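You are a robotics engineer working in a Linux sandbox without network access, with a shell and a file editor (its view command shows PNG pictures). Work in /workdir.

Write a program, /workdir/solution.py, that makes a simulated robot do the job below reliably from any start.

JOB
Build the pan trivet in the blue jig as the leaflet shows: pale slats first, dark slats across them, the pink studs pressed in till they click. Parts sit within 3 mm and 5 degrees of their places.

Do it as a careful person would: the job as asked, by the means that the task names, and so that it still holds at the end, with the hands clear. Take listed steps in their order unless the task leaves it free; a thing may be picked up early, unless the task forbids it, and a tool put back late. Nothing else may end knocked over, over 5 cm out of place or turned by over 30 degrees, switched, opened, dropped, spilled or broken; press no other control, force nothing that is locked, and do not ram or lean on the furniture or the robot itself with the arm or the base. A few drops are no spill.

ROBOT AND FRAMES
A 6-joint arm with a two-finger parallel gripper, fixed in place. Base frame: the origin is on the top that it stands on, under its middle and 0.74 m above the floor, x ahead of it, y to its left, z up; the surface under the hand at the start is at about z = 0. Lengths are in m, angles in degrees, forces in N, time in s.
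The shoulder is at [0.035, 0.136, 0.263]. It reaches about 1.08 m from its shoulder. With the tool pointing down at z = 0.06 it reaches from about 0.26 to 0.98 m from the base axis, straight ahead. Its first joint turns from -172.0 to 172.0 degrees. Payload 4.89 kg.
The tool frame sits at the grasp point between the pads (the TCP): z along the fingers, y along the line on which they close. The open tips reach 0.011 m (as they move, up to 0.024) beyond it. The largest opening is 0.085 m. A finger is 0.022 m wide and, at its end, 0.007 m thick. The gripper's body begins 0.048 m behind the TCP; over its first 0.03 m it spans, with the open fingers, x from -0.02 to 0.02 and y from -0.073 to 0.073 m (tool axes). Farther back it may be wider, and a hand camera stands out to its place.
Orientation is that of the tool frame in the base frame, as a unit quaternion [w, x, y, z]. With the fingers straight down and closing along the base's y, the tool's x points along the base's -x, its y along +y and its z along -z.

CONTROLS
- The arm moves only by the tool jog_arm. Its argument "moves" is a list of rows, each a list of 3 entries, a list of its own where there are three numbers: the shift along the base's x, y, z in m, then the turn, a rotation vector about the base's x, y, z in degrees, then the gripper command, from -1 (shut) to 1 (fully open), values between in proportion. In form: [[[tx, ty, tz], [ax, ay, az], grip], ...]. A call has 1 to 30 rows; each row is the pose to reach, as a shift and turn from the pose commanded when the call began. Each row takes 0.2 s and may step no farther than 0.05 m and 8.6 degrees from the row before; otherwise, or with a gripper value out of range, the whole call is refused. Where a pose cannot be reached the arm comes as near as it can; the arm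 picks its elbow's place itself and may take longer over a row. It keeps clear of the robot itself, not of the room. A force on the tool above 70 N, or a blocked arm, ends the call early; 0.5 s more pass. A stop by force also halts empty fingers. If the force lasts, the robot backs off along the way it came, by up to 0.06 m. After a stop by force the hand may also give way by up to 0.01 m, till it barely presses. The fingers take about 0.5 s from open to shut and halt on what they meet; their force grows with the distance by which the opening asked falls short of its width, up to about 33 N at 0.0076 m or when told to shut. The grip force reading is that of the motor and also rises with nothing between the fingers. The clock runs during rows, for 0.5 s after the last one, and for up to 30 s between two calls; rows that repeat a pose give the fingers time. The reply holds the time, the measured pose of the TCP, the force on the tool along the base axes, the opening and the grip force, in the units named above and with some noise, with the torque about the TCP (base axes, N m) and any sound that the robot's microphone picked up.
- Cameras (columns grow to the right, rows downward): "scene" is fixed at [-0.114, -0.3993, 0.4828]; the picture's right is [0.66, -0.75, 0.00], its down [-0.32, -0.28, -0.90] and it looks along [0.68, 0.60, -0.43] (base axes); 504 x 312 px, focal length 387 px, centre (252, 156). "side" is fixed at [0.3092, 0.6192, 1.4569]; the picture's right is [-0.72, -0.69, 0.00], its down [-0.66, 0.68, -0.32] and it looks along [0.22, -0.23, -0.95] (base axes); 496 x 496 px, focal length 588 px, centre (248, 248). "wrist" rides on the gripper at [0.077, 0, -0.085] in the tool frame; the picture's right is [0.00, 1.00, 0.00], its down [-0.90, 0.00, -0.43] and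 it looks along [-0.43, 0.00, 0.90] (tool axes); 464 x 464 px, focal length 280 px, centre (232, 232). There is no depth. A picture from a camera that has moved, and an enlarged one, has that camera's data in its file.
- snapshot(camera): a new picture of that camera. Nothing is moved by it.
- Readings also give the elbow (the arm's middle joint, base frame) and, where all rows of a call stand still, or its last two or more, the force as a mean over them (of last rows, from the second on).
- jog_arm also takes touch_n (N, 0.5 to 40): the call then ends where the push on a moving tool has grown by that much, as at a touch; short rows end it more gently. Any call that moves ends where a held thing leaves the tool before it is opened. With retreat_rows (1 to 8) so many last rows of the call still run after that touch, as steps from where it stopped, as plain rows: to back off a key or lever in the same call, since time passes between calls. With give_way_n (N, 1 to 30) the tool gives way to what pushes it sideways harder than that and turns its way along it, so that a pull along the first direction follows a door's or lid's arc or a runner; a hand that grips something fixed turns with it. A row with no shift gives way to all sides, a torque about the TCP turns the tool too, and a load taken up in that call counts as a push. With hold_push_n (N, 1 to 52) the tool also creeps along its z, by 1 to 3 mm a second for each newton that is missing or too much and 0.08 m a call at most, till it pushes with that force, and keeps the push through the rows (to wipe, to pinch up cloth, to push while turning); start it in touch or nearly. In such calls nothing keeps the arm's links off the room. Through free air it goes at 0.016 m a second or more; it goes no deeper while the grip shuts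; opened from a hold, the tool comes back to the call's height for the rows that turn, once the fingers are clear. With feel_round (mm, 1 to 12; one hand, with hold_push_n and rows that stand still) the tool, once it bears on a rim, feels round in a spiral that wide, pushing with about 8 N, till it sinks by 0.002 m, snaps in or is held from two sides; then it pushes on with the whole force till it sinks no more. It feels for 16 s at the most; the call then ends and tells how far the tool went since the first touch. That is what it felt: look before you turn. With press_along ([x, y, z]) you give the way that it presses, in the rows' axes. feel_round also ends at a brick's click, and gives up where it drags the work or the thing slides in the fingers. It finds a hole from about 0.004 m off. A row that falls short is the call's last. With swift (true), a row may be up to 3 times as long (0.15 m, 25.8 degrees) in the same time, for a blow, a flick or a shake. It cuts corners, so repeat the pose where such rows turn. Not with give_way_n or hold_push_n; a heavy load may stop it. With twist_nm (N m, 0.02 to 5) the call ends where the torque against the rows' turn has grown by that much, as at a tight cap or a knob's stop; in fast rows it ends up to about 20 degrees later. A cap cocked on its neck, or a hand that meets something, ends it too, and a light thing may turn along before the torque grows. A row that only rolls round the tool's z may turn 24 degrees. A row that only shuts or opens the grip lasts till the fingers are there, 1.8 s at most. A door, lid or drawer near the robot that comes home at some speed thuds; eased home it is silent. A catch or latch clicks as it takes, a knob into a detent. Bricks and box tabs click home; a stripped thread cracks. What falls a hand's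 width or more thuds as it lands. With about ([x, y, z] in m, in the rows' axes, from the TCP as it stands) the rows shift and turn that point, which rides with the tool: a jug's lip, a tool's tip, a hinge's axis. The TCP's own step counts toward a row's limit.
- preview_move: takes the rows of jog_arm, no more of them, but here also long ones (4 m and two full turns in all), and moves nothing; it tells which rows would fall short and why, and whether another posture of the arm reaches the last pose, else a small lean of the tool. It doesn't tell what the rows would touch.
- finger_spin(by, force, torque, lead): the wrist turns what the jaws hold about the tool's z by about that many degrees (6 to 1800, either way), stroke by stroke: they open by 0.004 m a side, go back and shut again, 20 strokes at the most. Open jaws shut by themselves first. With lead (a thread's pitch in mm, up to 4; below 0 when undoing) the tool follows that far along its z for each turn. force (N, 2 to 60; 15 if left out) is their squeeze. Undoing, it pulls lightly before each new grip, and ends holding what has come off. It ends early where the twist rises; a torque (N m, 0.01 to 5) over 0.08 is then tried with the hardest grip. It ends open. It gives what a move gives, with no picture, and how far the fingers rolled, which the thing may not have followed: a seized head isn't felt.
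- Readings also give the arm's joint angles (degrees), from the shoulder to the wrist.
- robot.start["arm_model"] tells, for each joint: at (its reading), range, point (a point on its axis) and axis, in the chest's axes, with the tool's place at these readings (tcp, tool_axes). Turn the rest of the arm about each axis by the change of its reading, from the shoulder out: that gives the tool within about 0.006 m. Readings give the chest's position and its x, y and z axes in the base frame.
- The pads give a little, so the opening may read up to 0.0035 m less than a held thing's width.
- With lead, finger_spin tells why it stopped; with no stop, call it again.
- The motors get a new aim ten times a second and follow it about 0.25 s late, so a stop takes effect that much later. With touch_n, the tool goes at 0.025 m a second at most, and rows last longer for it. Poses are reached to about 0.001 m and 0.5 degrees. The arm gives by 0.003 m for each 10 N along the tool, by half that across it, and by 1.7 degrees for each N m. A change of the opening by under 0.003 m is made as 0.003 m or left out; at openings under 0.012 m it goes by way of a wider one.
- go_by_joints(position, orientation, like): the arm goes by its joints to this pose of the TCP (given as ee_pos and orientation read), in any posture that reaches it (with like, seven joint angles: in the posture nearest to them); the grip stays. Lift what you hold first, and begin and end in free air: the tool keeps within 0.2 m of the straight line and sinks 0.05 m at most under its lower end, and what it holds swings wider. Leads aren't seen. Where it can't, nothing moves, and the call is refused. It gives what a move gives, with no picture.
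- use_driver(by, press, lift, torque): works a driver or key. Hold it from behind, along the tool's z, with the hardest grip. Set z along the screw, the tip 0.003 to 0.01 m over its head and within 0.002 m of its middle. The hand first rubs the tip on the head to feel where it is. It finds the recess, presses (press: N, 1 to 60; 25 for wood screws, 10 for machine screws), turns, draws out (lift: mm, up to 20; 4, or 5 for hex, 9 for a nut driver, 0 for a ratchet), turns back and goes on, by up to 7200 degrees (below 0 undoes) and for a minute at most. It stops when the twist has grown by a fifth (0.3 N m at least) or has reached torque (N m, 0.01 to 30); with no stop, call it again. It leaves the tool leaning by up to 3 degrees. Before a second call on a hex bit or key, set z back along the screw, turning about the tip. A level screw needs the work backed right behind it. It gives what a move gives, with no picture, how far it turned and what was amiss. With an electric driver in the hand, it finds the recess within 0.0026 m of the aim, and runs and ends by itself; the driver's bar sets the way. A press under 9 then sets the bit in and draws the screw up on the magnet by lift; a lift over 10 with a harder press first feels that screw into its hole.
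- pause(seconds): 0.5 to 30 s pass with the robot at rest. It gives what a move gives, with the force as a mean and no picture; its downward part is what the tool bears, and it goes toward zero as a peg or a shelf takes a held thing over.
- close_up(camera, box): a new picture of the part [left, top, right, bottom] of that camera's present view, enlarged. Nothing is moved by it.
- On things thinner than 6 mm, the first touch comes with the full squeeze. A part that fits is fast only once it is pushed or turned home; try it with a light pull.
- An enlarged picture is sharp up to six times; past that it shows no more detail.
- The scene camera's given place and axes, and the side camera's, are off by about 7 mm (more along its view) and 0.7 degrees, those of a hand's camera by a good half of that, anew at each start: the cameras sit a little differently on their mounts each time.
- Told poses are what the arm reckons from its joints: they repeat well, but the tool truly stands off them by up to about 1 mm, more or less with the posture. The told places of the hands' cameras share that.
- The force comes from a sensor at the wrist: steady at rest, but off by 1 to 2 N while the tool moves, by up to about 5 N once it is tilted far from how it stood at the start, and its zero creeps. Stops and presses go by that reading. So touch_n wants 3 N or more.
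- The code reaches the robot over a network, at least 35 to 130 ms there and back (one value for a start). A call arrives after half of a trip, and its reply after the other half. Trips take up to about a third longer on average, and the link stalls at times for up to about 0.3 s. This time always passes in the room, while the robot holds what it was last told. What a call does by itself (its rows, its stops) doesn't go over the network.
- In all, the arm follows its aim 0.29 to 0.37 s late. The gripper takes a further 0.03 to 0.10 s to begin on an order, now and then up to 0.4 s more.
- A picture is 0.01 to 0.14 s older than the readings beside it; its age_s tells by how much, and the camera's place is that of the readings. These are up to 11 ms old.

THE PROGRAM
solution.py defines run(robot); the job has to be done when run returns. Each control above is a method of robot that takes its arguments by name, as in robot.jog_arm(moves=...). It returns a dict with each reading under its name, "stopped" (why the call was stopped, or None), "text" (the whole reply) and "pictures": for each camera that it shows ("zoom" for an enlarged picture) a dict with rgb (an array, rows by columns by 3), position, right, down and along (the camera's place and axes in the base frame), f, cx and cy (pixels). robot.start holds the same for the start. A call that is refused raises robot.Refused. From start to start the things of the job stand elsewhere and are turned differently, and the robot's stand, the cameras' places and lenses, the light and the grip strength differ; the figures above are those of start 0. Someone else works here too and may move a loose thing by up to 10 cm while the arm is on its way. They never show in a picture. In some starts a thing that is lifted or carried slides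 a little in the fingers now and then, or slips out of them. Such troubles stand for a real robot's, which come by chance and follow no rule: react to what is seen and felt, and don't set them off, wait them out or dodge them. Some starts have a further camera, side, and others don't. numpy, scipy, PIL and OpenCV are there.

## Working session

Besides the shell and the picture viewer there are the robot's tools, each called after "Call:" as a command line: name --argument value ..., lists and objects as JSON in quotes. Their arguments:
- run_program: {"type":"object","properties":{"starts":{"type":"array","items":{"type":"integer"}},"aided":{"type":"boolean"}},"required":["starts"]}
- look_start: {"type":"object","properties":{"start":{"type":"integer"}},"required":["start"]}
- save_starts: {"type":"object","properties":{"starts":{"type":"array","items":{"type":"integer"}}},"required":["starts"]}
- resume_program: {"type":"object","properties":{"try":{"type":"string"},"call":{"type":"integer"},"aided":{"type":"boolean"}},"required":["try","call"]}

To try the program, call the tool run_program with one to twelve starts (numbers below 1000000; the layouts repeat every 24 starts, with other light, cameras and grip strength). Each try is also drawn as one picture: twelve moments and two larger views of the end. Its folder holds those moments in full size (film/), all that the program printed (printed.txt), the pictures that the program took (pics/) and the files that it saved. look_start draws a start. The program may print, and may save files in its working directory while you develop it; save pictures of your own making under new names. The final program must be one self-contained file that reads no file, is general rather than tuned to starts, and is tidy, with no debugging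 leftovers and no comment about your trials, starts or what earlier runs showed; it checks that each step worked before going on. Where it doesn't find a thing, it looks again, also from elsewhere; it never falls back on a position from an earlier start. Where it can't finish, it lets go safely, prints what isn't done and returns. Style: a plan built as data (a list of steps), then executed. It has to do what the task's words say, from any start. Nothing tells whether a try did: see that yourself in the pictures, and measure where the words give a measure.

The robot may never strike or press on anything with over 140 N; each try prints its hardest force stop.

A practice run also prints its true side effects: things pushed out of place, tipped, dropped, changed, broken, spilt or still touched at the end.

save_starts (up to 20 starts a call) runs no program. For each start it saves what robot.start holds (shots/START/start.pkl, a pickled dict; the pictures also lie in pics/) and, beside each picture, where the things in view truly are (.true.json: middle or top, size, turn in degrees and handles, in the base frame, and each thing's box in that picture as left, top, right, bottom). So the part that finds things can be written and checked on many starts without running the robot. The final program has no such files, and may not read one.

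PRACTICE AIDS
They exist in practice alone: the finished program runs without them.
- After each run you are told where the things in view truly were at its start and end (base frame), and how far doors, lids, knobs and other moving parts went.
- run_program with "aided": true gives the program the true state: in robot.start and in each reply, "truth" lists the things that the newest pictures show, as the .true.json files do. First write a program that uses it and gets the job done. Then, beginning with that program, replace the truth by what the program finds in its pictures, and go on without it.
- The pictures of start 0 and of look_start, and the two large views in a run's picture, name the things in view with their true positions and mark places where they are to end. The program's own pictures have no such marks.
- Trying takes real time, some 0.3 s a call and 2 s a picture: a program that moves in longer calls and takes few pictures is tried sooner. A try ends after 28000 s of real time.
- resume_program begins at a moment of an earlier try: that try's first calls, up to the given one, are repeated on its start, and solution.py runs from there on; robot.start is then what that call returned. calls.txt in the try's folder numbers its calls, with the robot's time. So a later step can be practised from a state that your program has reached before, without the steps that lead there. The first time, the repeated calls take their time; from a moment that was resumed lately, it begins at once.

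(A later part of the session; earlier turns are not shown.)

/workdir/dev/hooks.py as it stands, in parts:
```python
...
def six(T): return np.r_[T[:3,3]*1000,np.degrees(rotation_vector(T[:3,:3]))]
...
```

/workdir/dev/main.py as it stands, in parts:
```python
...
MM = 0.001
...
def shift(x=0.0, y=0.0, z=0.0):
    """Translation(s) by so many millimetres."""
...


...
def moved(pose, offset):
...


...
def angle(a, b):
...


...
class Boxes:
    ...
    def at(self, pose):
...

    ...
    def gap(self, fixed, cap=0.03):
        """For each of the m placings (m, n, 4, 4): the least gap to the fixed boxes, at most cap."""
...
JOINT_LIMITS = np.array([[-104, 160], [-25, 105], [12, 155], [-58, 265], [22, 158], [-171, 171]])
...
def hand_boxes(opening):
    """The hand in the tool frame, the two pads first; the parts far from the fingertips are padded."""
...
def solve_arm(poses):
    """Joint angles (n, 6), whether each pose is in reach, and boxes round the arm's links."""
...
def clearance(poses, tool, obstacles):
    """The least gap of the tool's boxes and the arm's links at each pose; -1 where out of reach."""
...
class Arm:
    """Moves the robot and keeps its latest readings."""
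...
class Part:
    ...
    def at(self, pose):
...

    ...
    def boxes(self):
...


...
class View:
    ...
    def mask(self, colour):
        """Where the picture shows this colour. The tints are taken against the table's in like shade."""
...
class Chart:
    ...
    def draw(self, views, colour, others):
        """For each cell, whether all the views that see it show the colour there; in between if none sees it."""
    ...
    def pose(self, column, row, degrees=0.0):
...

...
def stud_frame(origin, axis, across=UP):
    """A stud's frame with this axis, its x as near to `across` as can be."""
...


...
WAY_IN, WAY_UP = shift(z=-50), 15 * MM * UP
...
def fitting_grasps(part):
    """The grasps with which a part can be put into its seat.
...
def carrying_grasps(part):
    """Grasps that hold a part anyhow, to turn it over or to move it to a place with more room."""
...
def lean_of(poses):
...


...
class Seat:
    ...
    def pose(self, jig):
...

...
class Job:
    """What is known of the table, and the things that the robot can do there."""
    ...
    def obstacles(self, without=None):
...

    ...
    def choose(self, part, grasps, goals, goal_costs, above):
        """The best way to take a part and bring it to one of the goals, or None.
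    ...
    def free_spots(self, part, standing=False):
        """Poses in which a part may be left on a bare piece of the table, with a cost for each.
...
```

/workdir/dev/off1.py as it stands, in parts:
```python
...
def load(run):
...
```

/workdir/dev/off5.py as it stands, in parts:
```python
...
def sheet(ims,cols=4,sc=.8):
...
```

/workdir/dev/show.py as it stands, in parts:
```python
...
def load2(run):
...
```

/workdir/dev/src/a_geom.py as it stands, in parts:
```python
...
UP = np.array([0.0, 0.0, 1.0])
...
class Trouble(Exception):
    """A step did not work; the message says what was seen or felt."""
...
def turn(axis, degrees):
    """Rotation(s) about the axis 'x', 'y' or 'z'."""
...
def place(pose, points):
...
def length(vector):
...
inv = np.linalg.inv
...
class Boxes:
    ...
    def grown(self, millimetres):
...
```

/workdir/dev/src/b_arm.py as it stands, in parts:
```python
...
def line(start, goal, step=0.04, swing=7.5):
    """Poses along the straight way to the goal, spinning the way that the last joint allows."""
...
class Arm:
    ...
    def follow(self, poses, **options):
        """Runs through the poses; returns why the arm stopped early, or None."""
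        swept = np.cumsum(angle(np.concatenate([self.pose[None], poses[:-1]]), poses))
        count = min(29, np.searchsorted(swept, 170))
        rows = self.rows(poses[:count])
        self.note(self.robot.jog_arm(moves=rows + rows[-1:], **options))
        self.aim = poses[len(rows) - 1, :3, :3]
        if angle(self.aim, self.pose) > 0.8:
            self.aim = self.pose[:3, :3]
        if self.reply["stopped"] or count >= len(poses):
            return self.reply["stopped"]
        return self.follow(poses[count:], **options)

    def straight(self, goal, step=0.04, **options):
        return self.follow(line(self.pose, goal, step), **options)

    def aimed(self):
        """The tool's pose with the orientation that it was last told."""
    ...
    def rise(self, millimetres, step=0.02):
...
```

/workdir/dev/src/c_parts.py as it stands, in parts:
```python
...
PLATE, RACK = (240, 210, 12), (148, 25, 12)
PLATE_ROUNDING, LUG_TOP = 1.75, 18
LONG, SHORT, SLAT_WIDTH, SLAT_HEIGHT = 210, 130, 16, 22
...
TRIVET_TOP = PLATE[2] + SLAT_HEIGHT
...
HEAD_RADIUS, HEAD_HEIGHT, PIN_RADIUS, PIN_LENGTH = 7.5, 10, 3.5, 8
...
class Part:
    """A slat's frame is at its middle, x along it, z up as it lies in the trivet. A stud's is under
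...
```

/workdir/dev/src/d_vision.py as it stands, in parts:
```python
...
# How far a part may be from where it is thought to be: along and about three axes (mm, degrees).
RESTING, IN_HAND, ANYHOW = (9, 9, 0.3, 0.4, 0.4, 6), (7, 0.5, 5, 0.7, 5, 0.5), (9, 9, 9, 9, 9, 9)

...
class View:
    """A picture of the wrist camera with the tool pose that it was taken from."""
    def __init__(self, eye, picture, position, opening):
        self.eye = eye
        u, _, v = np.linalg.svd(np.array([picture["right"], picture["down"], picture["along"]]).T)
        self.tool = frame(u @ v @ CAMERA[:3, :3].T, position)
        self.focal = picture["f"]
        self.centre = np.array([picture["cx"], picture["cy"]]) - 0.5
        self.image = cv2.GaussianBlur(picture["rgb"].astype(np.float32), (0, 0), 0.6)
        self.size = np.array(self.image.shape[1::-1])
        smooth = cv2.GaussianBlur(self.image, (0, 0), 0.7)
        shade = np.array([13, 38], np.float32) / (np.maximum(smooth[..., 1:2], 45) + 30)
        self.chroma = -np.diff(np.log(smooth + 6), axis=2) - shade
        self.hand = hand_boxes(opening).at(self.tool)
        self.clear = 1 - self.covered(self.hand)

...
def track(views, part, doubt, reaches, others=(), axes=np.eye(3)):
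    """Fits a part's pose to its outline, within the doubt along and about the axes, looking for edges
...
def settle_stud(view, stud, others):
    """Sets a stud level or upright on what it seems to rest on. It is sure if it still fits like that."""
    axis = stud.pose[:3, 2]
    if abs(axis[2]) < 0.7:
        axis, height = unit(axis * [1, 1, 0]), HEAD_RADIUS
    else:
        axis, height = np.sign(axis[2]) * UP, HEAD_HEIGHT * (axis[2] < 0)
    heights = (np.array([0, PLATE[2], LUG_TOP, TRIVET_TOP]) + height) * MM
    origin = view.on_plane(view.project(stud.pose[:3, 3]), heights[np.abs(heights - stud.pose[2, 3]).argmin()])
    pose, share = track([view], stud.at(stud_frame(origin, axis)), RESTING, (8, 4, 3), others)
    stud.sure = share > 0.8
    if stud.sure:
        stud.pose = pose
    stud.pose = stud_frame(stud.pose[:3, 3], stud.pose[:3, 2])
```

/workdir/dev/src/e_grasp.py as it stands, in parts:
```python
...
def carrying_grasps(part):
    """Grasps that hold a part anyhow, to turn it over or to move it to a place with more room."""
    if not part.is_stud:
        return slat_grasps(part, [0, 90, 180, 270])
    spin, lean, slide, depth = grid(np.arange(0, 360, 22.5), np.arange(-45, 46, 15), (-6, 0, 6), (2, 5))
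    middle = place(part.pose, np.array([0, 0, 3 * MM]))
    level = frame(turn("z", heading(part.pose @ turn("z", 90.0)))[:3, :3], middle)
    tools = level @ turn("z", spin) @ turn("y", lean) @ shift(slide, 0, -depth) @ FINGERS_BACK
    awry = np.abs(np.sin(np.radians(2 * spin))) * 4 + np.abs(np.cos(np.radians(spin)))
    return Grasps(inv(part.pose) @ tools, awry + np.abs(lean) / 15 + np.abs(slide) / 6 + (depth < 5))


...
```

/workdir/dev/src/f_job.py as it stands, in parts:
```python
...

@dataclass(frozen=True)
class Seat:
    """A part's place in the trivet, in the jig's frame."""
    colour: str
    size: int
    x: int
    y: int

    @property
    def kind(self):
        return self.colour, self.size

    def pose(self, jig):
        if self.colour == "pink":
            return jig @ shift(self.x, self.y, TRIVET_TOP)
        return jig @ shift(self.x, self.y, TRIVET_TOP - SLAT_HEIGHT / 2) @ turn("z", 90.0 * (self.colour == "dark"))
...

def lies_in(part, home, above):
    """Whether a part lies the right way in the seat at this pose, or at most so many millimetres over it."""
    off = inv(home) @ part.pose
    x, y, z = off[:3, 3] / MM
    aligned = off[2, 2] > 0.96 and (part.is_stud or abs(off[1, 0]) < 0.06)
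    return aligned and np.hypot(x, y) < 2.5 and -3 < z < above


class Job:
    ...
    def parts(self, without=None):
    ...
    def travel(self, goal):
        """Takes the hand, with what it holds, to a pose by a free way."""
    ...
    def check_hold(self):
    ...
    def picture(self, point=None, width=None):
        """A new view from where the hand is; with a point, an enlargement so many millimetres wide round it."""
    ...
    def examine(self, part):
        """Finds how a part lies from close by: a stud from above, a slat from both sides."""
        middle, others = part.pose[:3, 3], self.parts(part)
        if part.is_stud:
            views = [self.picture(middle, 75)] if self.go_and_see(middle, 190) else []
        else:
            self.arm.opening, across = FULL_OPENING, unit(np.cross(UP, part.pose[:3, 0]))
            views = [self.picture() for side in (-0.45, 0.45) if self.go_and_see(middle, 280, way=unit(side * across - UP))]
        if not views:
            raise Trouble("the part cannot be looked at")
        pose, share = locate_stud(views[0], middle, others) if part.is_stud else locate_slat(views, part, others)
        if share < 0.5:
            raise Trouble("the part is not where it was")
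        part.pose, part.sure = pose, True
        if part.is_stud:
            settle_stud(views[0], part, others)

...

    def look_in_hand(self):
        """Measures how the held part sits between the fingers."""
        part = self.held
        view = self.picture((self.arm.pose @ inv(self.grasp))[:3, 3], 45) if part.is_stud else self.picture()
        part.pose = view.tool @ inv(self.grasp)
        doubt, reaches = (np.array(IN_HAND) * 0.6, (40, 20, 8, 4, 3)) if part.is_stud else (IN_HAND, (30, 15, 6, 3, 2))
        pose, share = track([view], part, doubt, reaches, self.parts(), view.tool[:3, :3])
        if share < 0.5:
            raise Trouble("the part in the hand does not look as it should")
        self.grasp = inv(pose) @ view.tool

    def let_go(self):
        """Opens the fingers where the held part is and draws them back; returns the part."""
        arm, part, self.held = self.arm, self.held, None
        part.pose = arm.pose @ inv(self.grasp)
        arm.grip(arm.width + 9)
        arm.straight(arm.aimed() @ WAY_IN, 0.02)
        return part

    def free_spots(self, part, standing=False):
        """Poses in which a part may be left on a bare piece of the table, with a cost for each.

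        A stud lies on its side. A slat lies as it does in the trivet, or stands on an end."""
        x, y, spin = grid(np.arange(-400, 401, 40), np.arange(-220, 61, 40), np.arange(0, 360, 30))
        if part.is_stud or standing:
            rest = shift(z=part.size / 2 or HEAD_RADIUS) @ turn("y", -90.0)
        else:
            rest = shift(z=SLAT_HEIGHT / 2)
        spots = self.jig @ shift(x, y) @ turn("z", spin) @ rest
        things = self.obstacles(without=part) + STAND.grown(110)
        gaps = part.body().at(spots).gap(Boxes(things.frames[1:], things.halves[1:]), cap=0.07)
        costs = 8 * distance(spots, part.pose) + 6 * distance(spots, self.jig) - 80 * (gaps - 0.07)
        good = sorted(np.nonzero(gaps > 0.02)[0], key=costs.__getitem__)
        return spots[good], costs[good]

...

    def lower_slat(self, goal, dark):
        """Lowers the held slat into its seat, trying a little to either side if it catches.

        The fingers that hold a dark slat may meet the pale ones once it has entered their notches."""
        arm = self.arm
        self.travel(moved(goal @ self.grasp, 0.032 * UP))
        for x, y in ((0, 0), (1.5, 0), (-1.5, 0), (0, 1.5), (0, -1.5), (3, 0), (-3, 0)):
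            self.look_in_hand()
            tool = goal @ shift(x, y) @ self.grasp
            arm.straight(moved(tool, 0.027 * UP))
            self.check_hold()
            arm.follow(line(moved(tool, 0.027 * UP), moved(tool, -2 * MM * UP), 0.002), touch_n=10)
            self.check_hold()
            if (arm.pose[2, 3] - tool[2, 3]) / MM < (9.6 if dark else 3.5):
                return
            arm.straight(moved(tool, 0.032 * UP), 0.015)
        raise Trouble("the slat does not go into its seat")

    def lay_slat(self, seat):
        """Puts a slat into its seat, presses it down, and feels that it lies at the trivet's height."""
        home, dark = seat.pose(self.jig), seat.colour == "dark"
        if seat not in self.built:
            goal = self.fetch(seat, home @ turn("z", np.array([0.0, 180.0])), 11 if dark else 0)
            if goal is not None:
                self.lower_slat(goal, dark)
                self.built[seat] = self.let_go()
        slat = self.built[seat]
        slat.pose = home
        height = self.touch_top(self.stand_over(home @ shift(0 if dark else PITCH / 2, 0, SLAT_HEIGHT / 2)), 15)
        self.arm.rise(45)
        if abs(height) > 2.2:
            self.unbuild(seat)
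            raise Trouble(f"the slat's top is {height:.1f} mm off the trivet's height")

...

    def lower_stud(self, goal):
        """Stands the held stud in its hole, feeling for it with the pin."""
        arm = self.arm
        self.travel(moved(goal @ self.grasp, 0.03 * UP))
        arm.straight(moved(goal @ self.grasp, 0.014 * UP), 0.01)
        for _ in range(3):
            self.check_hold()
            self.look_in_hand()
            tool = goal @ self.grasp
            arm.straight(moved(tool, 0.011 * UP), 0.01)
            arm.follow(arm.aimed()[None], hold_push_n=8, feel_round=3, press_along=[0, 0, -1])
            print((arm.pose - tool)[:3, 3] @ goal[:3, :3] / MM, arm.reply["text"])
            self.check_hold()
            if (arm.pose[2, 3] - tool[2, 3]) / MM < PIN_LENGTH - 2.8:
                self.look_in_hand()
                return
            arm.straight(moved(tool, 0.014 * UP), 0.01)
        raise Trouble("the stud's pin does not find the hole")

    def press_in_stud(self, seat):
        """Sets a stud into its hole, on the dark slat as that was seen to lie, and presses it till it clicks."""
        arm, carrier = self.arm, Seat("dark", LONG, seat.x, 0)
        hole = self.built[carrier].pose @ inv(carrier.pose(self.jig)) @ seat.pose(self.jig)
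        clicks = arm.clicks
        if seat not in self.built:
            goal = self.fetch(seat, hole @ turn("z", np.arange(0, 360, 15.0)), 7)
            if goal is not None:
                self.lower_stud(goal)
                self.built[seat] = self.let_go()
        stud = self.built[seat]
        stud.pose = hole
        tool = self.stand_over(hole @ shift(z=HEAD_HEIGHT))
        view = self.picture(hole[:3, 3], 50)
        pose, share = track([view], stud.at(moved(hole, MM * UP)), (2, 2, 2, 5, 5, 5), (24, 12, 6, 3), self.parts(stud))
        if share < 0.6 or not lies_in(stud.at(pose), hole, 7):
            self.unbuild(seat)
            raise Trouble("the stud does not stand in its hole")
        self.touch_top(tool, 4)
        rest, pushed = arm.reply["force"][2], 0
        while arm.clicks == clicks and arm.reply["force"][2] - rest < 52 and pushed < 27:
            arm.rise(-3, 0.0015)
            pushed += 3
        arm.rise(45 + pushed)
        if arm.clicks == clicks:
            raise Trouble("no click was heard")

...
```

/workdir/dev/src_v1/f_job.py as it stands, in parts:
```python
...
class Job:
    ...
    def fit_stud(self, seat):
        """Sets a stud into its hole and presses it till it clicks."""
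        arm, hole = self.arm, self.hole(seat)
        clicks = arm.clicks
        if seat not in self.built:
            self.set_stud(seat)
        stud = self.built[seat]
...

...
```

View /workdir/dev/a.png

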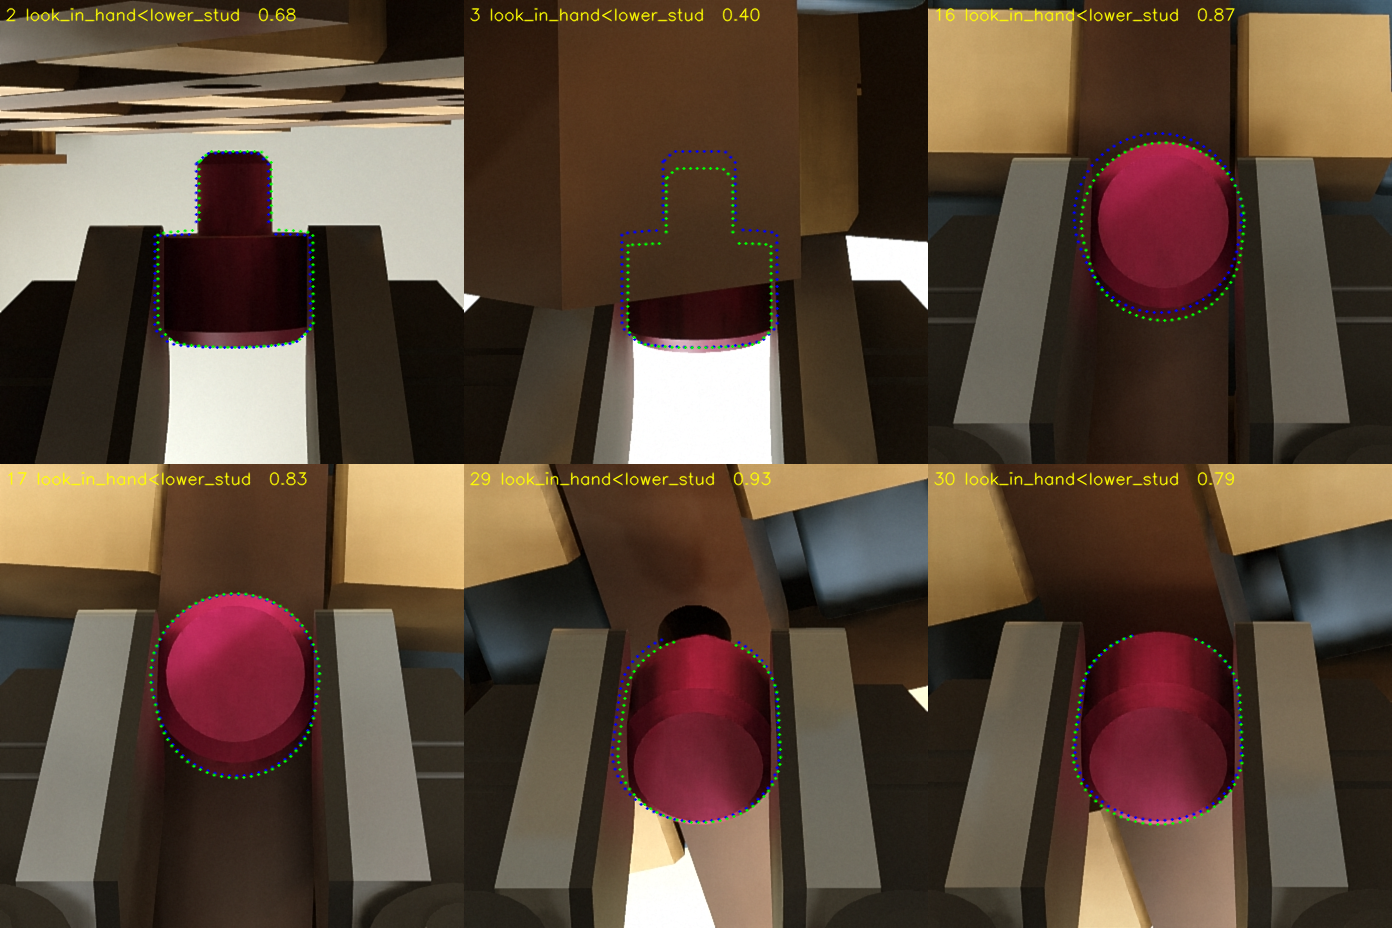

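```bash
cd /workdir && cat dev/t.py && cat > dev/st.py <<'E'
import sys,pickle; sys.path.insert(0,'/workdir/dev')
import main as M
from main import *
np.set_printoptions(precision=1,suppress=True,linewidth=200)
def state(run,call):
    S=pickle.load(open(f'/workdir/runs/{run}/states.pkl','rb')); d=pickle.loads(S[call])
    j=Job.__new__(Job); arm=Arm.__new__(Arm); arm.__dict__.update(d['arm']); j.__dict__.update(d,arm=arm); return j
E
python3 - <<'E'
import sys; sys.path.insert(0,'dev')
from st import *
j=state('018_start22',391)
p=j.loose[0]; p.pose=stud_frame(np.array([0.164,0.099,0.0075]),np.array([0,-1.0,0])); p.sure=True
g=carrying_grasps(p); tools=p.pose@g.poses
q,ok,links=solve_arm(tools)
print(len(tools),ok.sum())
hand=hand_boxes(30)
gaps=clearance(tools,hand,j.obstacles(without=p))
print((gaps>0).sum(),gaps.max())
bad=(q<JOINT_LIMITS[:,0])|(q>JOINT_LIMITS[:,1]); print(bad.sum(0))
i=np.argsort(-gaps)[:15]
for k in i: print(gaps[k]*1000,q[k],tools[k][:3,2],tools[k][:3,1],hand.at(tools[k:k+1]).gap(p.boxes())*1000,[clearance(P[None],hand,j.obstacles())*1000 for P in (tools[k]@shift(z=-15),tools[k]@WAY_IN,moved(tools[k],WAY_UP))])
spots,costs=j.free_spots(p); print(len(spots))
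grasps, others = fitting_grasps(p), j.obstacles(without=p)
wanted = grasps.poses[np.abs(lean_of(spots[:1] @ grasps.poses) - 45) < 12]
handy = [i for i, spot in enumerate(spots[:200]) if (clearance(spot @ wanted, hand_boxes(30), others) > MM).mean() > 0.4]
print(len(handy)); print(j.choose(p,g,spots[handy[:60]],costs[handy[:60]],2))
E
```

```text
from show import *
import main as M
class R: pass
def mkjob(S,eye):
    j=Job.__new__(Job); j.eye=eye; j.seats=PALE_SEATS+DARK_SEATS+STUD_SEATS; j.jig=S['jig']; j.room=Boxes(*S['room']); j.tall=Boxes(*S['tall']); j.loose=[]; j.built={}; j.failed=[]; j.held=None; return j
def pl(j): print(' '.join('%s%d(%.0f,%.0f,%.0f)%d'%(p.colour[:2],p.size,*((inv(j.jig)@p.pose)[:3,3]*1000),p.sure) for p in j.loose),dict(j.lacking()))
if __name__=='__main__':
  for run in ('014_start0','015_start22','015_start1','015_start2','015_start5'):
    L,V,eye,S=load2(run); j=mkjob(S,eye); t=time.time(); j.list_parts(V[2:7]); print(run,'%.1f'%(time.time()-t)); pl(j)
    if run=='014_start0':
        t=time.time(); j.list_parts(V[16:21]); print('%.1f'%(time.time()-t)); pl(j)
        p=[p for p in j.loose if not p.sure and not p.is_stud][0]; t=time.time()
        P,q=locate_slat([V[17],V[18],V[29]],p,j.parts(p)); print(six(inv(j.jig)@P),P[:3,3],q,time.time()-t)
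672 54
0 -0.0010107647738324746
[ 60 348 612  32   0  90]
-1.0107647738324745 [ -7.8  21.6 152.1 128.9  95.5  -5.5] [-0.7  0.  -0.7] [0. 1. 0.] [4.] [array([8.]), array([19.3]), array([-1.1])]
-1.2681240867131947 [ -7.7  22.9 151.4 129.6  95.4  -5.5] [-0.7  0.  -0.7] [0. 1. 0.] [4.] [array([8.]), array([23.6]), array([3.2])]
-2.0654098506395813 [  6.7  23.7 148.8 128.6 101.1 168.7] [-0.7 -0.3 -0.7] [ 0.4 -0.9  0. ] [3.5] [array([4.3]), array([13.1]), array([-5.5])]
-2.0654098506396097 [  6.7  23.7 148.8 128.6 101.1 -11.3] [-0.7 -0.3 -0.7] [-0.4  0.9 -0. ] [3.5] [array([4.3]), array([13.1]), array([-5.5])]
-3.1320851173920956 [ -7.9  22.1 152.4 129.8  95.6  -5.6] [-0.7  0.  -0.7] [0. 1. 0.] [4.] [array([5.7]), array([17.2]), array([-3.1])]
-3.3894444302728295 [ -7.7  23.4 151.8 130.5  95.5  -5.5] [-0.7  0.  -0.7] [0. 1. 0.] [4.] [array([5.7]), array([21.5]), array([1.1])]
-3.3894444302728335 [  6.6  24.2 149.2 129.5 101.2 -11.4] [-0.7 -0.3 -0.7] [-0.4  0.9 -0. ] [3.5] [array([2.3]), array([11.2]), array([-7.5])]
-3.3894444302728335 [  6.6  24.2 149.2 129.5 101.2 168.6] [-0.7 -0.3 -0.7] [ 0.4 -0.9  0. ] [3.5] [array([2.3]), array([11.2]), array([-7.5])]
-5.510764773832451 [  6.9  25.  148.1 129.2 100.9 -11.2] [-0.7 -0.3 -0.7] [-0.4  0.9 -0. ] [3.5] [array([5.1]), array([17.1]), array([-1.6])]
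-5.510764773832481 [  6.9  25.  148.1 129.2 100.9 168.8] [-0.7 -0.3 -0.7] [ 0.4 -0.9  0. ] [3.5] [array([5.1]), array([17.1]), array([-1.6])]
-5.510764773832492 [ -7.6  24.2 150.8 130.2  95.3  -5.4] [-0.7  0.  -0.7] [0. 1. 0.] [4.] [array([5.1]), array([27.8]), array([4.3])]
-7.124933329506359 [  6.5  22.5 149.5 128.1 101.3 -11.5] [-0.7 -0.3 -0.7] [-0.4  0.9 -0. ] [3.5] [array([0.4]), array([9.2]), array([-9.4])]
-7.124933329506373 [  6.5  22.5 149.5 128.1 101.3 168.5] [-0.7 -0.3 -0.7] [ 0.4 -0.9  0. ] [3.5] [array([0.4]), array([9.2]), array([-9.4])]
-7.632085117392122 [  6.8  25.4 148.5 130.  101.  168.8] [-0.7 -0.3 -0.7] [ 0.4 -0.9  0. ] [3.5] [array([3.]), array([15.1]), array([-3.5])]
-7.632085117392122 [  6.8  25.4 148.5 130.  101.  -11.2] [-0.7 -0.3 -0.7] [-0.4  0.9 -0. ] [3.5] [array([3.]), array([15.1]), array([-3.5])]
1116
121
None
```

```bash
cd /workdir && sed -n '46,58p;108,168p' runs/017_start0/trace.txt | cut -c1-190; python3 - <<'E'
import pickle
L=pickle.load(open('/workdir/runs/018_start22/log.pkl','rb'))
for t in L[5]['truth']: print(t)
E
```

```text
    t183 grip<take<fetch err [0.  0.  0.1] F [ 0.2 -0.3  0.6] w16.0  
    track 25 look_in_hand<lower_slat<lay_slat pale 130 d [-0.2  0.7  0.8 -0.1  0.5  0.1] q0.99 at [-0.4 80.7 55.1]
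    t193 lower_slat<lay_slat<carry_out err [-0.   0.4  2.9] F [-2.6 -1.4  6.9] w16.0  
    t195 grip<let_go<lay_slat err [-0.1  0.   0. ] F [ 0.2 -0.4  0.7] w25.3  
    t203 touch_top<lay_slat<carry_out err [ 0.2 -0.3  8.1] F [ 0.7 -0.5  1.4] w0.0 stopped in row 18: the force on the tool changed by as much as was ask 
STEP lay the short pale slat at (0, -80) t204 real159 call 107
    choose pale open 30 lean 10/10 camup 0.2 tip [20.   0.  -1.1] t0.3
    track 26 take<fetch<lay_slat pale 130 d [-0.  0. -0. -0. -0.  0.] q0.00 at [-350.9   42.    11.3]
TROUBLE the part is not where it was call 110
STEP find the loose parts t215 real164 call 110
    parts [27, 28, 29, 30, 31] da130(176,34,11)1 da210(274,80,11)1 da210(385,13,11)1 da210(225,63,11)1 da130(330,18,11)1 pa130(-417,70,11)1 pi0(274,-74,7)0 pi0(-176,-171,7)0 pi0(464,82,7)0 p
STEP lay the short pale slat at (0, -80) t235 real178 call 122
    choose pale open 30 lean 30/30 camup 0.5 tip [60.   0.   9.5] t0.1
STEP lay the short dark slat at (-80, 0) t406 real295 call 207
    choose dark open 30 lean 0/0 camup 0.0 tip [20.  0.  4.] t0.4
    track 44 take<fetch<lay_slat dark 130 d [-0.3 -0.4 -0.   0.   0.  -0. ] q1.00 at [330.5  18.1  11.2]
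    choose dark open 30 lean 0/0 camup 0.0 tip [20.  0.  4.] t0.4
    t414 take<fetch<lay_slat err [-0.3 -0.5 -0.7] F [ 0.4 -0.3  0.7] w30.1  
    t415 grip<take<fetch err [-0.1  0.   0. ] F [ 0.3 -0.6  0.3] w16.0  
    track 45 look_in_hand<lower_slat<lay_slat dark 130 d [-0.1 -0.6  0.7  0.2  0.2  0. ] q0.93 at [-78.9  -0.1  54.7]
    t425 lower_slat<lay_slat<carry_out err [ 0.5  0.5 11.8] F [-0.2 -1.   0.1] w16.0 stopped in row 12: the force on the tool changed by as much as was ask 
    track 46 look_in_hand<lower_slat<lay_slat dark 130 d [-0.  -0.  -0.  -0.   0.   0.1] q0.93 at [-80.4   0.1  55. ]
    t431 lower_slat<lay_slat<carry_out err [ 0.3  0.6 13.5] F [ 0.3 -0.8  1.2] w16.0 stopped in row 13: the force on the tool changed by as much as was ask 
    track 47 look_in_hand<lower_slat<lay_slat dark 130 d [-0.  -0.1 -0.1 -0.  -0.1  0.1] q0.87 at [-79.    2.5  55. ]
    t436 lower_slat<lay_slat<carry_out err [-0.1  0.4 13.7] F [0.2 0.  1.6] w16.0 stopped in row 12: the force on the tool changed by as much as was ask 
    track 48 look_in_hand<lower_slat<lay_slat dark 130 d [-0.  -0.   0.1 -0.   0.1  0. ] q0.94 at [-79.7  -1.9  53.7]
    t442 lower_slat<lay_slat<carry_out err [ 0.  -1.3 12.9] F [-0.5 -0.6  0.7] w16.0 stopped in row 13: the force on the tool changed by as much as was ask 
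    track 49 look_in_hand<lower_slat<lay_slat dark 130 d [ 0.  -0.   0.2 -0.   0.3  0. ] q0.83 at [-81.8   0.4  55.4]
    t448 lower_slat<lay_slat<carry_out err [-0.1  0.3 13.4] F [ 0.2 -0.1  1.1] w16.0 stopped in row 12: the force on the tool changed by as much as was ask 
    track 50 look_in_hand<lower_slat<lay_slat dark 130 d [-0.   0.   0.1 -0.   0.1 -0. ] q0.85 at [-78.   -0.4  55.1]
    t454 lower_slat<lay_slat<carry_out err [ 0.7 -0.6 13.5] F [ 0.7 -0.4  1.3] w16.0 stopped in row 12: the force on the tool changed by as much as was ask 
    track 51 look_in_hand<lower_slat<lay_slat dark 130 d [ 0. -0. -0. -0.  0.  0.] q0.90 at [-79.8   2.9  54.2]
    t459 lower_slat<lay_slat<carry_out err [ 0.4 -0.1 13.4] F [-0.3 -0.3  0.9] w16.0 stopped in row 12: the force on the tool changed by as much as was ask 
TROUBLE the slat does not go into its seat call 242
STEP find the loose parts t461 real343 call 242
    t468 put_down<empty_hand<survey err [ 0.2 -1.   2.6] F [ 0.  -0.4  0.9] w16.0 stopped in row 11: the force on the tool changed by as much as was ask 
    t470 grip<let_go<put_down err [ 0.   0.  -0.1] F [-0.1 -0.7  0.4] w24.8  
    parts [52, 53, 54, 55, 56] da130(-240,61,11)1 pi0(274,-75,7)0 pi0(-337,-169,7)0 pi0(-176,-171,7)0 pi0(-133,87,7)0 pi0(-46,-114,7)0 pi0(465,81,7)0
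STEP lay the short dark slat at (-80, 0) t484 real362 call 258
    choose dark open 30 lean 0/0 camup -0.0 tip [20.  0.  4.] t0.4
    track 57 take<fetch<lay_slat dark 130 d [-0.4 -0.6  0.1  0.  -0.1 -0.1] q0.99 at [-239.5   61.    11.2]
    choose dark open 30 lean 0/0 camup -0.0 tip [20.  0.  4.] t0.5
    t496 take<fetch<lay_slat err [ 0.3 -0.3 -0.5] F [-0.2 -0.3  0.2] w29.6  
    t498 grip<take<fetch err [-0.1  0.  -0.1] F [ 0.2 -0.4 -0.1] w16.0  
    track 58 look_in_hand<lower_slat<lay_slat dark 130 d [-0.  -0.1  0.5  0.   0.5  0. ] q0.93 at [-80.9   0.2  55.9]
    t507 lower_slat<lay_slat<carry_out err [0.3 0.1 2.6] F [-2.5 -0.3  7.1] w16.0  
    t509 grip<let_go<lay_slat err [0. 0. 0.] F [ 0.  -0.4  0.6] w24.8  
    t517 touch_top<lay_slat<carry_out err [0.1 0.2 8. ] F [ 0.1 -0.3  1.2] w0.0 stopped in row 19: the force on the tool changed by as much as was ask 
STEP check the dark slats t519 real387 call 274
STEP press in the stud at (0, 60) t526 real393 call 278
    track 61 settle_stud<examine<fetch pink 0 d [ 0.1  0.   0.1 -0.  -0.2  0. ] q0.98 at [-131.6   84.2    7.6]
    examined 61 ('pink', 0) [-131.6   84.2    7.6  -46.4  -81.3  -46.2] z [ 1.  0. -0.] True
    choose None pink [-131.6   84.2    7.6]
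    choose pink open 30 lean 0/0 camup -0.0 tip [-2.  -5.5  5.3] t0.3
    track 62 take<restage<fetch pink 0 d [ 0.  -0.1 -0.1  0.3  0.2  0. ] q1.00 at [-131.6   84.1    7.7]
    choose pink open 30 lean 0/0 camup -0.0 tip [-2.  -5.5  5.3] t0.3
    t537 take<restage<fetch err [0.9 0.1 0.3] F [ 0.4 -0.6  0.1] w30.4  
    t539 grip<take<restage err [0. 0. 0.] F [ 0.2 -0.4  0.3] w18.9  
    track 63 look_in_hand<put_down<restage pink 0 d [-0.1  0.3  1.6  0.2 -2.1 -4.7] q0.90 at [-201.7   58.1   47.4]
      TRUE-est stud (jig axes) [ 0.1  0.2 -0.3] tilt 90 toolx [ 0.  0. -1.]
    t549 put_down<restage<fetch err [0.  0.3 2. ] F [0.3 0.1 0.9] w18.9 stopped in row 11: the force on the tool changed by as much as was ask 
    t550 grip<let_go<put_down err [0. 0. 0.] F [0.2 0.1 0. ] w28.5  
    track 64 settle_stud<examine<fetch pink 0 d [-0.  -0.  -0.  -0.   0.1 -0. ] q1.00 at [-201.2   59.9    7.5]
    examined 64 ('pink', 0) [-201.2   59.9    7.5   47.9  -80.3   48. ] z [ 1. -0.  0.] True
    choose pink open 30 lean 45/45 camup -0.7 tip [1.5 0.  4.3] t0.0
    track 65 take<fetch<press_in_stud pink 0 d [-0.2  0.1 -0.1 -0.   0.1 -0. ] q1.00 at [-201.1   60.1    7.4]
    choose pink open 30 lean 45/45 camup -0.7 tip [1.5 0.  4.3] t0.0
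    t562 take<fetch<press_in_stud err [ 0.2  0.7 -0.7] F [ 0.2  0.3 -1.4] w28.5  
    t563 grip<take<fetch err [0.1 0.  0.1] F [ 0.2  0.6 -1.6] w14.1  
    track 66 look_in_hand<lower_stud<press_in_stud pink 0 d [-2.1  0.2 -6.5 -0.1  3.7  0. ] q0.49 at [-1.4 58.8 41.5]
TROUBLE the part in the hand does not look as it should call 303
STEP find the loose parts t570 real429 call 303
    t581 put_down<empty_hand<survey err [0.1 0.4 1.9] F [-0.3 -1.4 -0.5] w14.1 stopped in row 11: the force on the tool changed by as much as was ask 
    t583 grip<let_go<put_down err [0. 0. 0.] F [-0.6 -1.  -0.9] w22.7  
{'name': 'long pale slat', 'centre': [0.59, -0.188, 0.023], 'size': [0.21, 0.016, 0.022], 'yaw': -45.0, 'tilt': 0, 'foot_top_z': [0.012, 0.034]}
{'name': 'short pale slat', 'centre': [0.647, -0.132, 0.023], 'size': [0.13, 0.016, 0.022], 'yaw': -45.0, 'tilt': 0, 'foot_top_z': [0.012, 0.034]}
{'name': 'long pale slat', 'centre': [0.619, -0.16, 0.023], 'size': [0.21, 0.016, 0.022], 'yaw': -45.0, 'tilt': 0, 'foot_top_z': [0.012, 0.034]}
{'name': 'long pale slat', 'centre': [0.562, -0.216, 0.023], 'size': [0.21, 0.016, 0.022], 'yaw': -45.0, 'tilt': 0, 'foot_top_z': [0.012, 0.034]}
{'name': 'short pale slat', 'centre': [0.533, -0.244, 0.023], 'size': [0.13, 0.016, 0.022], 'yaw': 135.0, 'tilt': 0, 'foot_top_z': [0.012, 0.034]}
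{'name': 'short dark slat', 'centre': [0.647, -0.244, 0.023], 'size': [0.13, 0.016, 0.022], 'yaw': 45.0, 'tilt': 0, 'foot_top_z': [0.012, 0.034]}
{'name': 'long dark slat', 'centre': [0.59, -0.188, 0.023], 'size': [0.21, 0.016, 0.022], 'yaw': 44.0, 'tilt': 0, 'foot_top_z': [0.012, 0.034]}
{'name': 'long dark slat', 'centre': [0.619, -0.216, 0.023], 'size': [0.21, 0.016, 0.022], 'yaw': 45.0, 'tilt': 0, 'foot_top_z': [0.012, 0.034]}
{'name': 'short dark slat', 'centre': [0.534, -0.131, 0.023], 'size': [0.13, 0.016, 0.022], 'yaw': 45.0, 'tilt': 0, 'foot_top_z': [0.012, 0.034]}
{'name': 'long dark slat', 'centre': [0.562, -0.159, 0.023], 'size': [0.21, 0.016, 0.022], 'yaw': 45.0, 'tilt': 0, 'foot_top_z': [0.012, 0.034]}
{'name': 'silicone stud', 'centre': [0.164, 0.099, 0.008], 'size': [0.015, 0.015, 0.018], 'yaw': 91.0, 'tilt': 90, 'foot_top_z': [0.0, 0.015]}
{'name': 'silicone stud', 'centre': [0.505, 0.035, 0.008], 'size': [0.015, 0.015, 0.018], 'yaw': 15.0, 'tilt': 90, 'foot_top_z': [0.0, 0.015]}
{'name': 'silicone stud', 'centre': [0.53, -0.349, 0.008], 'size': [0.015, 0.015, 0.018], 'yaw': 177.0, 'tilt': 90, 'foot_top_z': [0.0, 0.015]}
{'name': 'silicone stud', 'centre': [0.742, -0.315, 0.007], 'size': [0.015, 0.015, 0.018], 'yaw': -165.0, 'tilt': 90, 'foot_top_z': [-0.003, 0.018]}
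{'name': 'silicone stud', 'centre': [0.704, -0.442, 0.013], 'size': [0.015, 0.015, 0.018], 'yaw': -45.0, 'tilt': 0, 'foot_top_z': [0.004, 0.022]}
{'name': 'silicone stud', 'centre': [0.92, -0.457, 0.008], 'size': [0.015, 0.015, 0.018], 'yaw': -40.0, 'tilt': 90, 'foot_top_z': [0.0, 0.015]}
```

```bash
cd /workdir && grep -rah "stopped in" runs/0*/printed.txt | sed 's/row [0-9]*/row N/' | sort | uniq -c | sort -rn | head -12 | cut -c1-400; python3 - <<'E'
import sys; sys.path.insert(0,'dev')
from st import *
S=pickle.load(open('runs/017_start0/states.pkl','rb'))
for c in S:
    j=state('017_start0',c); print(c,'%.2f'%angle(j.arm.aim,j.arm.pose),end='; ')
E
```

```text
     11 stopped stopped in row N: the force on the tool changed by as much as was asked; the commanded pose now lies on the row's line, as far along as the tool got
      6 stopped in row N: it sank and bears again, or is held from two sides; the commanded pose is now the measured one
      3 stopped in row N: the force on the tool changed by as much as was asked; the commanded pose now lies on the row's line, as far along as the tool got
      2 STOP stopped in row N: the arm was blocked (forearm on something outside); the commanded pose is now the measured one
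      1 touch [0.5 0.5 0. ] F [ 0.1 -0.5  0.8] w 0.0 gf 26 stopped in row N: the force on the tool changed by as much a []
      1 touch [-0.  -0.8 -4.7] F [-0.3 -0.7  1.2] w 0.0 gf 24 stopped in row N: the force on the tool changed by as much  []
      1 touch [ 0.9 -0.6 -4.2] F [-0.6 -0.3  2.9] w 0.0 gf 27 stopped in row N: the force on the tool changed by as much a []
      1 touch [ 0.1 -0.3 -1.3] F [-0.2  0.1  0.7] w 0.0 gf 23 stopped in row N: the force on the tool changed by as much  []
      1 seat [-0.6 -0.2 -1.9] F [-1.   0.5  0.5] w 16.0 gf 33 stopped in row N: the force on the tool changed by as much  []
      1 press [-0.3 -0.5  0.2] F [-0.3  0.   0.7] w 0.0 gf 24 stopped in row N: the force on the tool changed by as much  []
      1 press [-0.3  0.2  0.1] F [-0.9 -0.1  1. ] w 0.0 gf 26 stopped in row N: the force on the tool changed by as much  []
      1 lift [-20.3   0.   65.5] F [-0.2  0.3  0. ] w 0.0 gf 26 stopped in row N: the held thing left the tool; the commande []
0 0.00; 3 0.28; 31 0.16; 47 0.27; 63 0.50; 91 0.77; 107 0.67; 110 0.72; 122 0.65; 139 0.23; 143 0.55; 159 0.43; 175 0.70; 191 0.41; 207 0.46; 242 0.36; 258 0.43; 274 0.27; 278 0.59; 303 0.43; 319 0.48; 371 0.30; 387 0.31; 411 0.32; 435 0.58; 462 0.78; 493 0.41; 545 0.16; 597 0.23; 614 0.51; 652 0.72; 669 0.49; 693 0.42; 
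```

```bash
cd /workdir && python3 - <<'E'
def sub(p,a,b,n=1):
    s=open(p).read(); assert s.count(a)>=1,(p,a); s=s.replace(a,b) if n==0 else s.replace(a,b,n); open(p,'w').write(s)
A,B,C,D,Ee,F,G=['dev/src/'+n for n in('a_geom.py','b_arm.py','c_parts.py','d_vision.py','e_grasp.py','f_job.py','g_plan.py')]
sub(B,'''        if angle(self.aim, self.pose) > 0.8:''','''        if angle(self.aim, self.pose) > 0.8 or "now the measured one" in self.reply["text"]:''')
sub(B,'return self.follow(line(self.pose, goal, step), **options)','return self.follow(line(self.aimed(), goal, step), **options)')
sub(D,'self.hand = hand_boxes(opening).at(self.tool)','self.hand = hand_boxes(opening).at(self.tool).grown(1.2)')
sub(Ee,'np.arange(-45, 46, 15), (-6, 0, 6)','np.arange(-60, 61, 15), (-6, 0, 6)')
sub(D,'np.array([0, PLATE[2], LUG_TOP, TRIVET_TOP])','np.array([0, PIN_LENGTH, PLATE[2], LUG_TOP, TRIVET_TOP])')
s=open(F).read()
a=s.index('    def look_in_hand(self):'); b=s.index('    def let_go')
s=s[:a]+'''    def look_in_hand(self):
        """Measures how the held part sits between the fingers.

        The pads hide a stud's width, so its distance along the line of sight is taken to be as it was."""
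        part = self.held
        view = self.picture((self.arm.pose @ inv(self.grasp))[:3, 3], 45) if part.is_stud else self.picture()
        part.pose = view.tool @ inv(self.grasp)
        doubt, reaches, axes = IN_HAND, (30, 15, 6, 3, 2), view.tool
        if part.is_stud:
            doubt, reaches, axes = PINCHED, (40, 20, 8, 4, 3), view.tool @ turn("y", -36.0)
        pose, share = track([view], part, doubt, reaches, self.parts(), axes[:3, :3])
        if share < 0.5:
            raise Trouble("the part in the hand does not look as it should")
        self.grasp = inv(pose) @ view.tool

'''+s[b:]
a=s.index('    def lower_slat(self'); b=s.index('    def lay_slat')
s=s[:a]+'''    def insert(self, goal, entry):
        """Lowers the held part into its seat. Where it catches on the rim, it feels round for the way in."""
        arm = self.arm

        def entered():
            self.check_hold()
            return (arm.pose[2, 3] - tool[2, 3]) / MM < entry.entered

        self.travel(moved(goal @ self.grasp, (entry.free + 10) * MM * UP))
        for spiral in (2, 3, 5):
            self.look_in_hand()
            tool = goal @ self.grasp
            arm.straight(moved(tool, entry.free * MM * UP), 0.01)
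            self.check_hold()
            arm.straight(moved(tool, entry.lowest * MM * UP), entry.step * MM, touch_n=entry.force)
            if not entered():
                arm.follow(arm.aimed()[None], hold_push_n=9, feel_round=spiral, press_along=(-UP).tolist())
            if entered():
                return
            arm.rise(entry.free + 5, 0.01)
        raise Trouble("the part does not find its way into the seat")

'''+s[b:]
a=s.index('    def lower_stud(self'); b=s.index('    def press_in_stud')
s=s[:a]+s[b:]
s=s.replace('''                self.lower_slat(goal, dark)
''','''                self.insert(goal, ENTRIES[seat.colour])
''').replace('''                self.lower_stud(goal)
''','''                self.insert(goal, ENTRIES[seat.colour])
''').replace('''        """Sets a stud into its hole, on the dark slat as that was seen to lie, and presses it till it clicks."""
        arm, carrier = self.arm, Seat("dark", LONG, seat.x, 0)
        hole = self.built[carrier].pose @ inv(carrier.pose(self.jig)) @ seat.pose(self.jig)
        clicks = arm.clicks
''','''        """Sets a stud into its hole and presses it till it clicks."""
        arm, hole, clicks = self.arm, seat.pose(self.jig), self.arm.clicks
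''').replace('''def lies_in(part''','''@dataclass(frozen=True)
class Entry:
    """How a part goes in. Heights over its seat (mm): where it is free, below which it has entered,
    and the lowest that it is taken to; then the rows' step (mm) and the push (N) that ends them."""
    free: float
    entered: float
    lowest: float
    step: float
    force: float


ENTRIES = {"pale": Entry(27, 3.5, -2, 2, 10), "dark": Entry(27, 9, -2, 2, 10), "pink": Entry(12, 5.2, 3.5, 1, 4)}


def lies_in(part''').replace('np.hypot(x, y) < 2.5','np.hypot(x, y) < 3')
s=s.replace('''        A stud lies on its side. A slat lies as it does in the trivet, or stands on an end."""''','''        A stud lies on its side or stands on its pin. A slat lies as in the trivet or stands on an end."""''')
s=s.replace('''        if part.is_stud or standing:
            rest = shift(z=part.size / 2 or HEAD_RADIUS) @ turn("y", -90.0)
        else:
            rest = shift(z=SLAT_HEIGHT / 2)
''','''        if part.is_stud:
            rest = shift(z=PIN_LENGTH) if standing else shift(z=HEAD_RADIUS) @ turn("y", -90.0)
        else:
            rest = shift(z=part.size / 2) @ turn("y", -90.0) if standing else shift(z=SLAT_HEIGHT / 2)
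''')
open(F,'w').write(s)
sub(D,'''RESTING, IN_HAND, ANYHOW = (9, 9, 0.3, 0.4, 0.4, 6), (7, 0.5, 5, 0.7, 5, 0.5), (9, 9, 9, 9, 9, 9)''','''RESTING, ANYHOW = (9, 9, 0.3, 0.4, 0.4, 6), (9, 9, 9, 9, 9, 9)
IN_HAND, PINCHED = (7, 0.5, 5, 0.7, 5, 0.5), (4, 0.3, 0.15, 0.4, 3, 0.3)''')
E
dev/build.sh; python3 - <<'E'
import sys; sys.path.insert(0,'/workdir/dev')
from show import *
from hooks import six
for run in ('017_start0','017_start22','018_start22'):
  L,V,eye,S=load2(run); out=[]
  for i,l in enumerate(L):
    for c,s,P0,P,q,w in l['fits']:
      if c=='pink' and w.startswith('look_in_hand') and (i==0 or 'look_in_hand' not in L[i-1]['tag']):
        v=View(eye,l['pic'],l['p'],l['w']); P2,q2=track([v],Part(c,s,P0),PINCHED,(40,20,8,4,3),(),(v.tool@turn('y',-36.))[:3,:3])
        T=[t for t in l['truth'] if 'stud' in t['name']]; mid=lambda P:place(P,np.array([0,0,.001])); t=min(T,key=lambda t:length(np.array(t['centre'])-mid(P0)))['centre']
        print(run,i,'start',(t-mid(P0))*1000,'old',(t-mid(P))*1000,'%.2f'%q,'new',(t-mid(P2))*1000,'%.2f'%q2,six(inv(P0)@P2)[3:])
E
```

```text
017_start0 63 start [-0.   1.4 -0.4] old [ 0.1 -0.2 -0.3] 0.90 new [ 0.  -0.2 -0.2] 0.98 [ 0.2 -2.1 -4.6]
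017_start0 66 start [ 0.9 -0.7 -0.9] old [ 0.7 -2.7  5.6] 0.49 new [ 0.8 -0.7 -0.9] 0.65 [-0.1  0.9  0. ]
017_start0 74 start [1.1 0.3 0. ] old [-0.3 -0.5  1.4] 0.82 new [ 0.9 -0.4 -0. ] 0.82 [-0.2  4.6 -4.4]
017_start0 77 start [ 0.7 -1.   0.1] old [ 0.7 -0.8  0.2] 1.00 new [ 0.8 -0.9  0.1] 1.00 [-0.1  0.2  0. ]
017_start0 91 start [ 0.6 -0.4 -0.4] old [ 0.6 -0.1 -0.3] 1.00 new [ 0.7 -0.3 -0.4] 1.00 [ 0.1  0.  -0. ]
017_start0 95 start [ 0.5 -0.7 -0.3] old [ 0.  -1.1  2.1] 0.63 new [ 0.4 -0.9 -0.3] 0.66 [ 0.   0.5 -0. ]
017_start0 99 start [ 0.3 -1.1  0.4] old [ 0.1 -0.2  1.5] 0.71 new [ 0.2 -0.2  0.4] 0.84 [-0.3  0.   0. ]
017_start0 104 start [ 0.2 -0.6 -0.4] old [-0.9  0.6  0.5] 0.95 new [ 0.3 -0.5  0.1] 0.78 [-0.4  0.   0. ]
017_start0 110 start [ 0.9 -1.1  0.2] old [ 0.4 -2.4  2. ] 0.96 new [ 0.1 -1.3  0.4] 0.87 [ 0.1 -3.1  0.1]
017_start0 114 start [-0.1 -0.8  0.6] old [ 0.  -0.6  1.2] 0.82 new [-0.1 -0.5  0.6] 0.97 [-0.   0.6  0. ]
017_start0 121 start [-0.9 -0.9  0.1] old [-0.7 -1.7  1.1] 0.88 new [-0.5 -1.1  0.2] 0.97 [ 0.1  0.3 -0. ]
017_start0 124 start [-0.1 -0.7  0.4] old [ 0.5 -0.5  0.3] 0.85 new [ 0.5 -0.5  0.4] 0.97 [-0.2 -0.6  0. ]
017_start0 138 start [ 0.7 -0.3  0.7] old [ 0.2 -0.7  1. ] 0.89 new [ 0.2 -0.8  0.7] 1.00 [ 0.3 -0.5 -0. ]
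017_start0 152 start [ 0.6 -0.2 -0.5] old [ 0.4 -0.6 -0. ] 0.85 new [ 0.5 -0.6 -0.4] 1.00 [ 0.2 -0.5 -0. ]
017_start22 44 start [ 0.4 -0.1  0.2] old [0.1 0.4 0.3] 0.63 new [ 0.1 -0.1  0.2] 0.83 [-0.1  0.1 -0. ]
017_start22 58 start [0.3 0.4 0.5] old [0.  1.4 0.5] 0.86 new [0.1 0.4 0.4] 0.96 [ 0.2 -1.8 -0. ]
017_start22 72 start [ 0.6 -0.8 -0.5] old [ 0.2 -1.  -0.2] 0.85 new [ 0.4 -0.7 -0.3] 0.96 [ 0.1 -0.1 -0. ]
017_start22 80 start [-0.7 -0.3 -0.9] old [-0.9 -1.  -0.5] 0.96 new [-0.5 -0.6 -0.6] 1.00 [ 0.2 -0.5 -0. ]
017_start22 94 start [-0.9 -0.8  0.1] old [-0.5  0.2  0.2] 0.90 new [-0.5  0.2  0.5] 1.06 [-0.   1.1  0. ]
018_start22 2 start [ 0.4  0.3 -0.5] old [ 0.1  0.4 -0.3] 0.68 new [ 0.1  0.3 -0.4] 0.68 [-0.  -0.7 -0. ]
018_start22 11 start [0.6 0.1 0.7] old [0.4 1.4 0.7] 0.88 new [0.4 0.  0.4] 0.92 [ 0.  0. -0.]
018_start22 16 start [-0.1 -0.7 -0.3] old [-0.2 -0.3  3.3] 0.87 new [ 0.1  0.2 -0.2] 1.00 [-0.2  1.1  0. ]
018_start22 21 start [1.  0.1 0.1] old [0.5 1.9 1.7] 0.96 new [ 0.1  0.8 -0. ] 0.87 [-0.1 -2.7 -0. ]
018_start22 24 start [-1.3 -0.8 -0.9] old [-0.6 -0.1 -0.7] 0.84 new [-0.4 -0.3 -0.8] 0.84 [ 0.3 -0.6 -0. ]
018_start22 29 start [-0.3 -0.9 -0.1] old [1.5 0.5 2.4] 0.93 new [ 0.1 -0.2 -0.6] 0.91 [ -0.1 -12.4  -0. ]
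018_start22 34 start [-0.4 -0.2  0.2] old [-0.4  0.3  0.9] 0.90 new [-0.3  0.3  0.3] 1.00 [-0.4 -0.8  0. ]
```

```bash
cd /workdir && python3 - <<'E'
import sys; sys.path.insert(0,'/workdir/dev')
from show import *
ims=[]
for run,idx in (('017_start0',(66,95,104,74)),('018_start22',(2,29))):
  L,V,eye,S=load2(run)
  for i in idx:
    l=L[i]; c,s,P0,P,q,w=l['fits'][0]
    v=View(eye,l['pic'],l['p'],l['w']); P2,q2=track([v],Part(c,s,P0),PINCHED,(40,20,8,4,3),(),(v.tool@turn('y',-36.))[:3,:3])
    im=l['pic']['rgb'].copy(); 
    for m,col in ((v.clear,(255,255,0)),(v.mask('pink'),(0,255,255))):
        cv2.drawContours(im,cv2.findContours(m.astype(np.uint8),cv2.RETR_LIST,cv2.CHAIN_APPROX_NONE)[0],-1,col,1)
    draw(v,Part(c,s,P2),im); ims.append(im)
sheet(ims,3,1)
E
```

```text
(no output)
```

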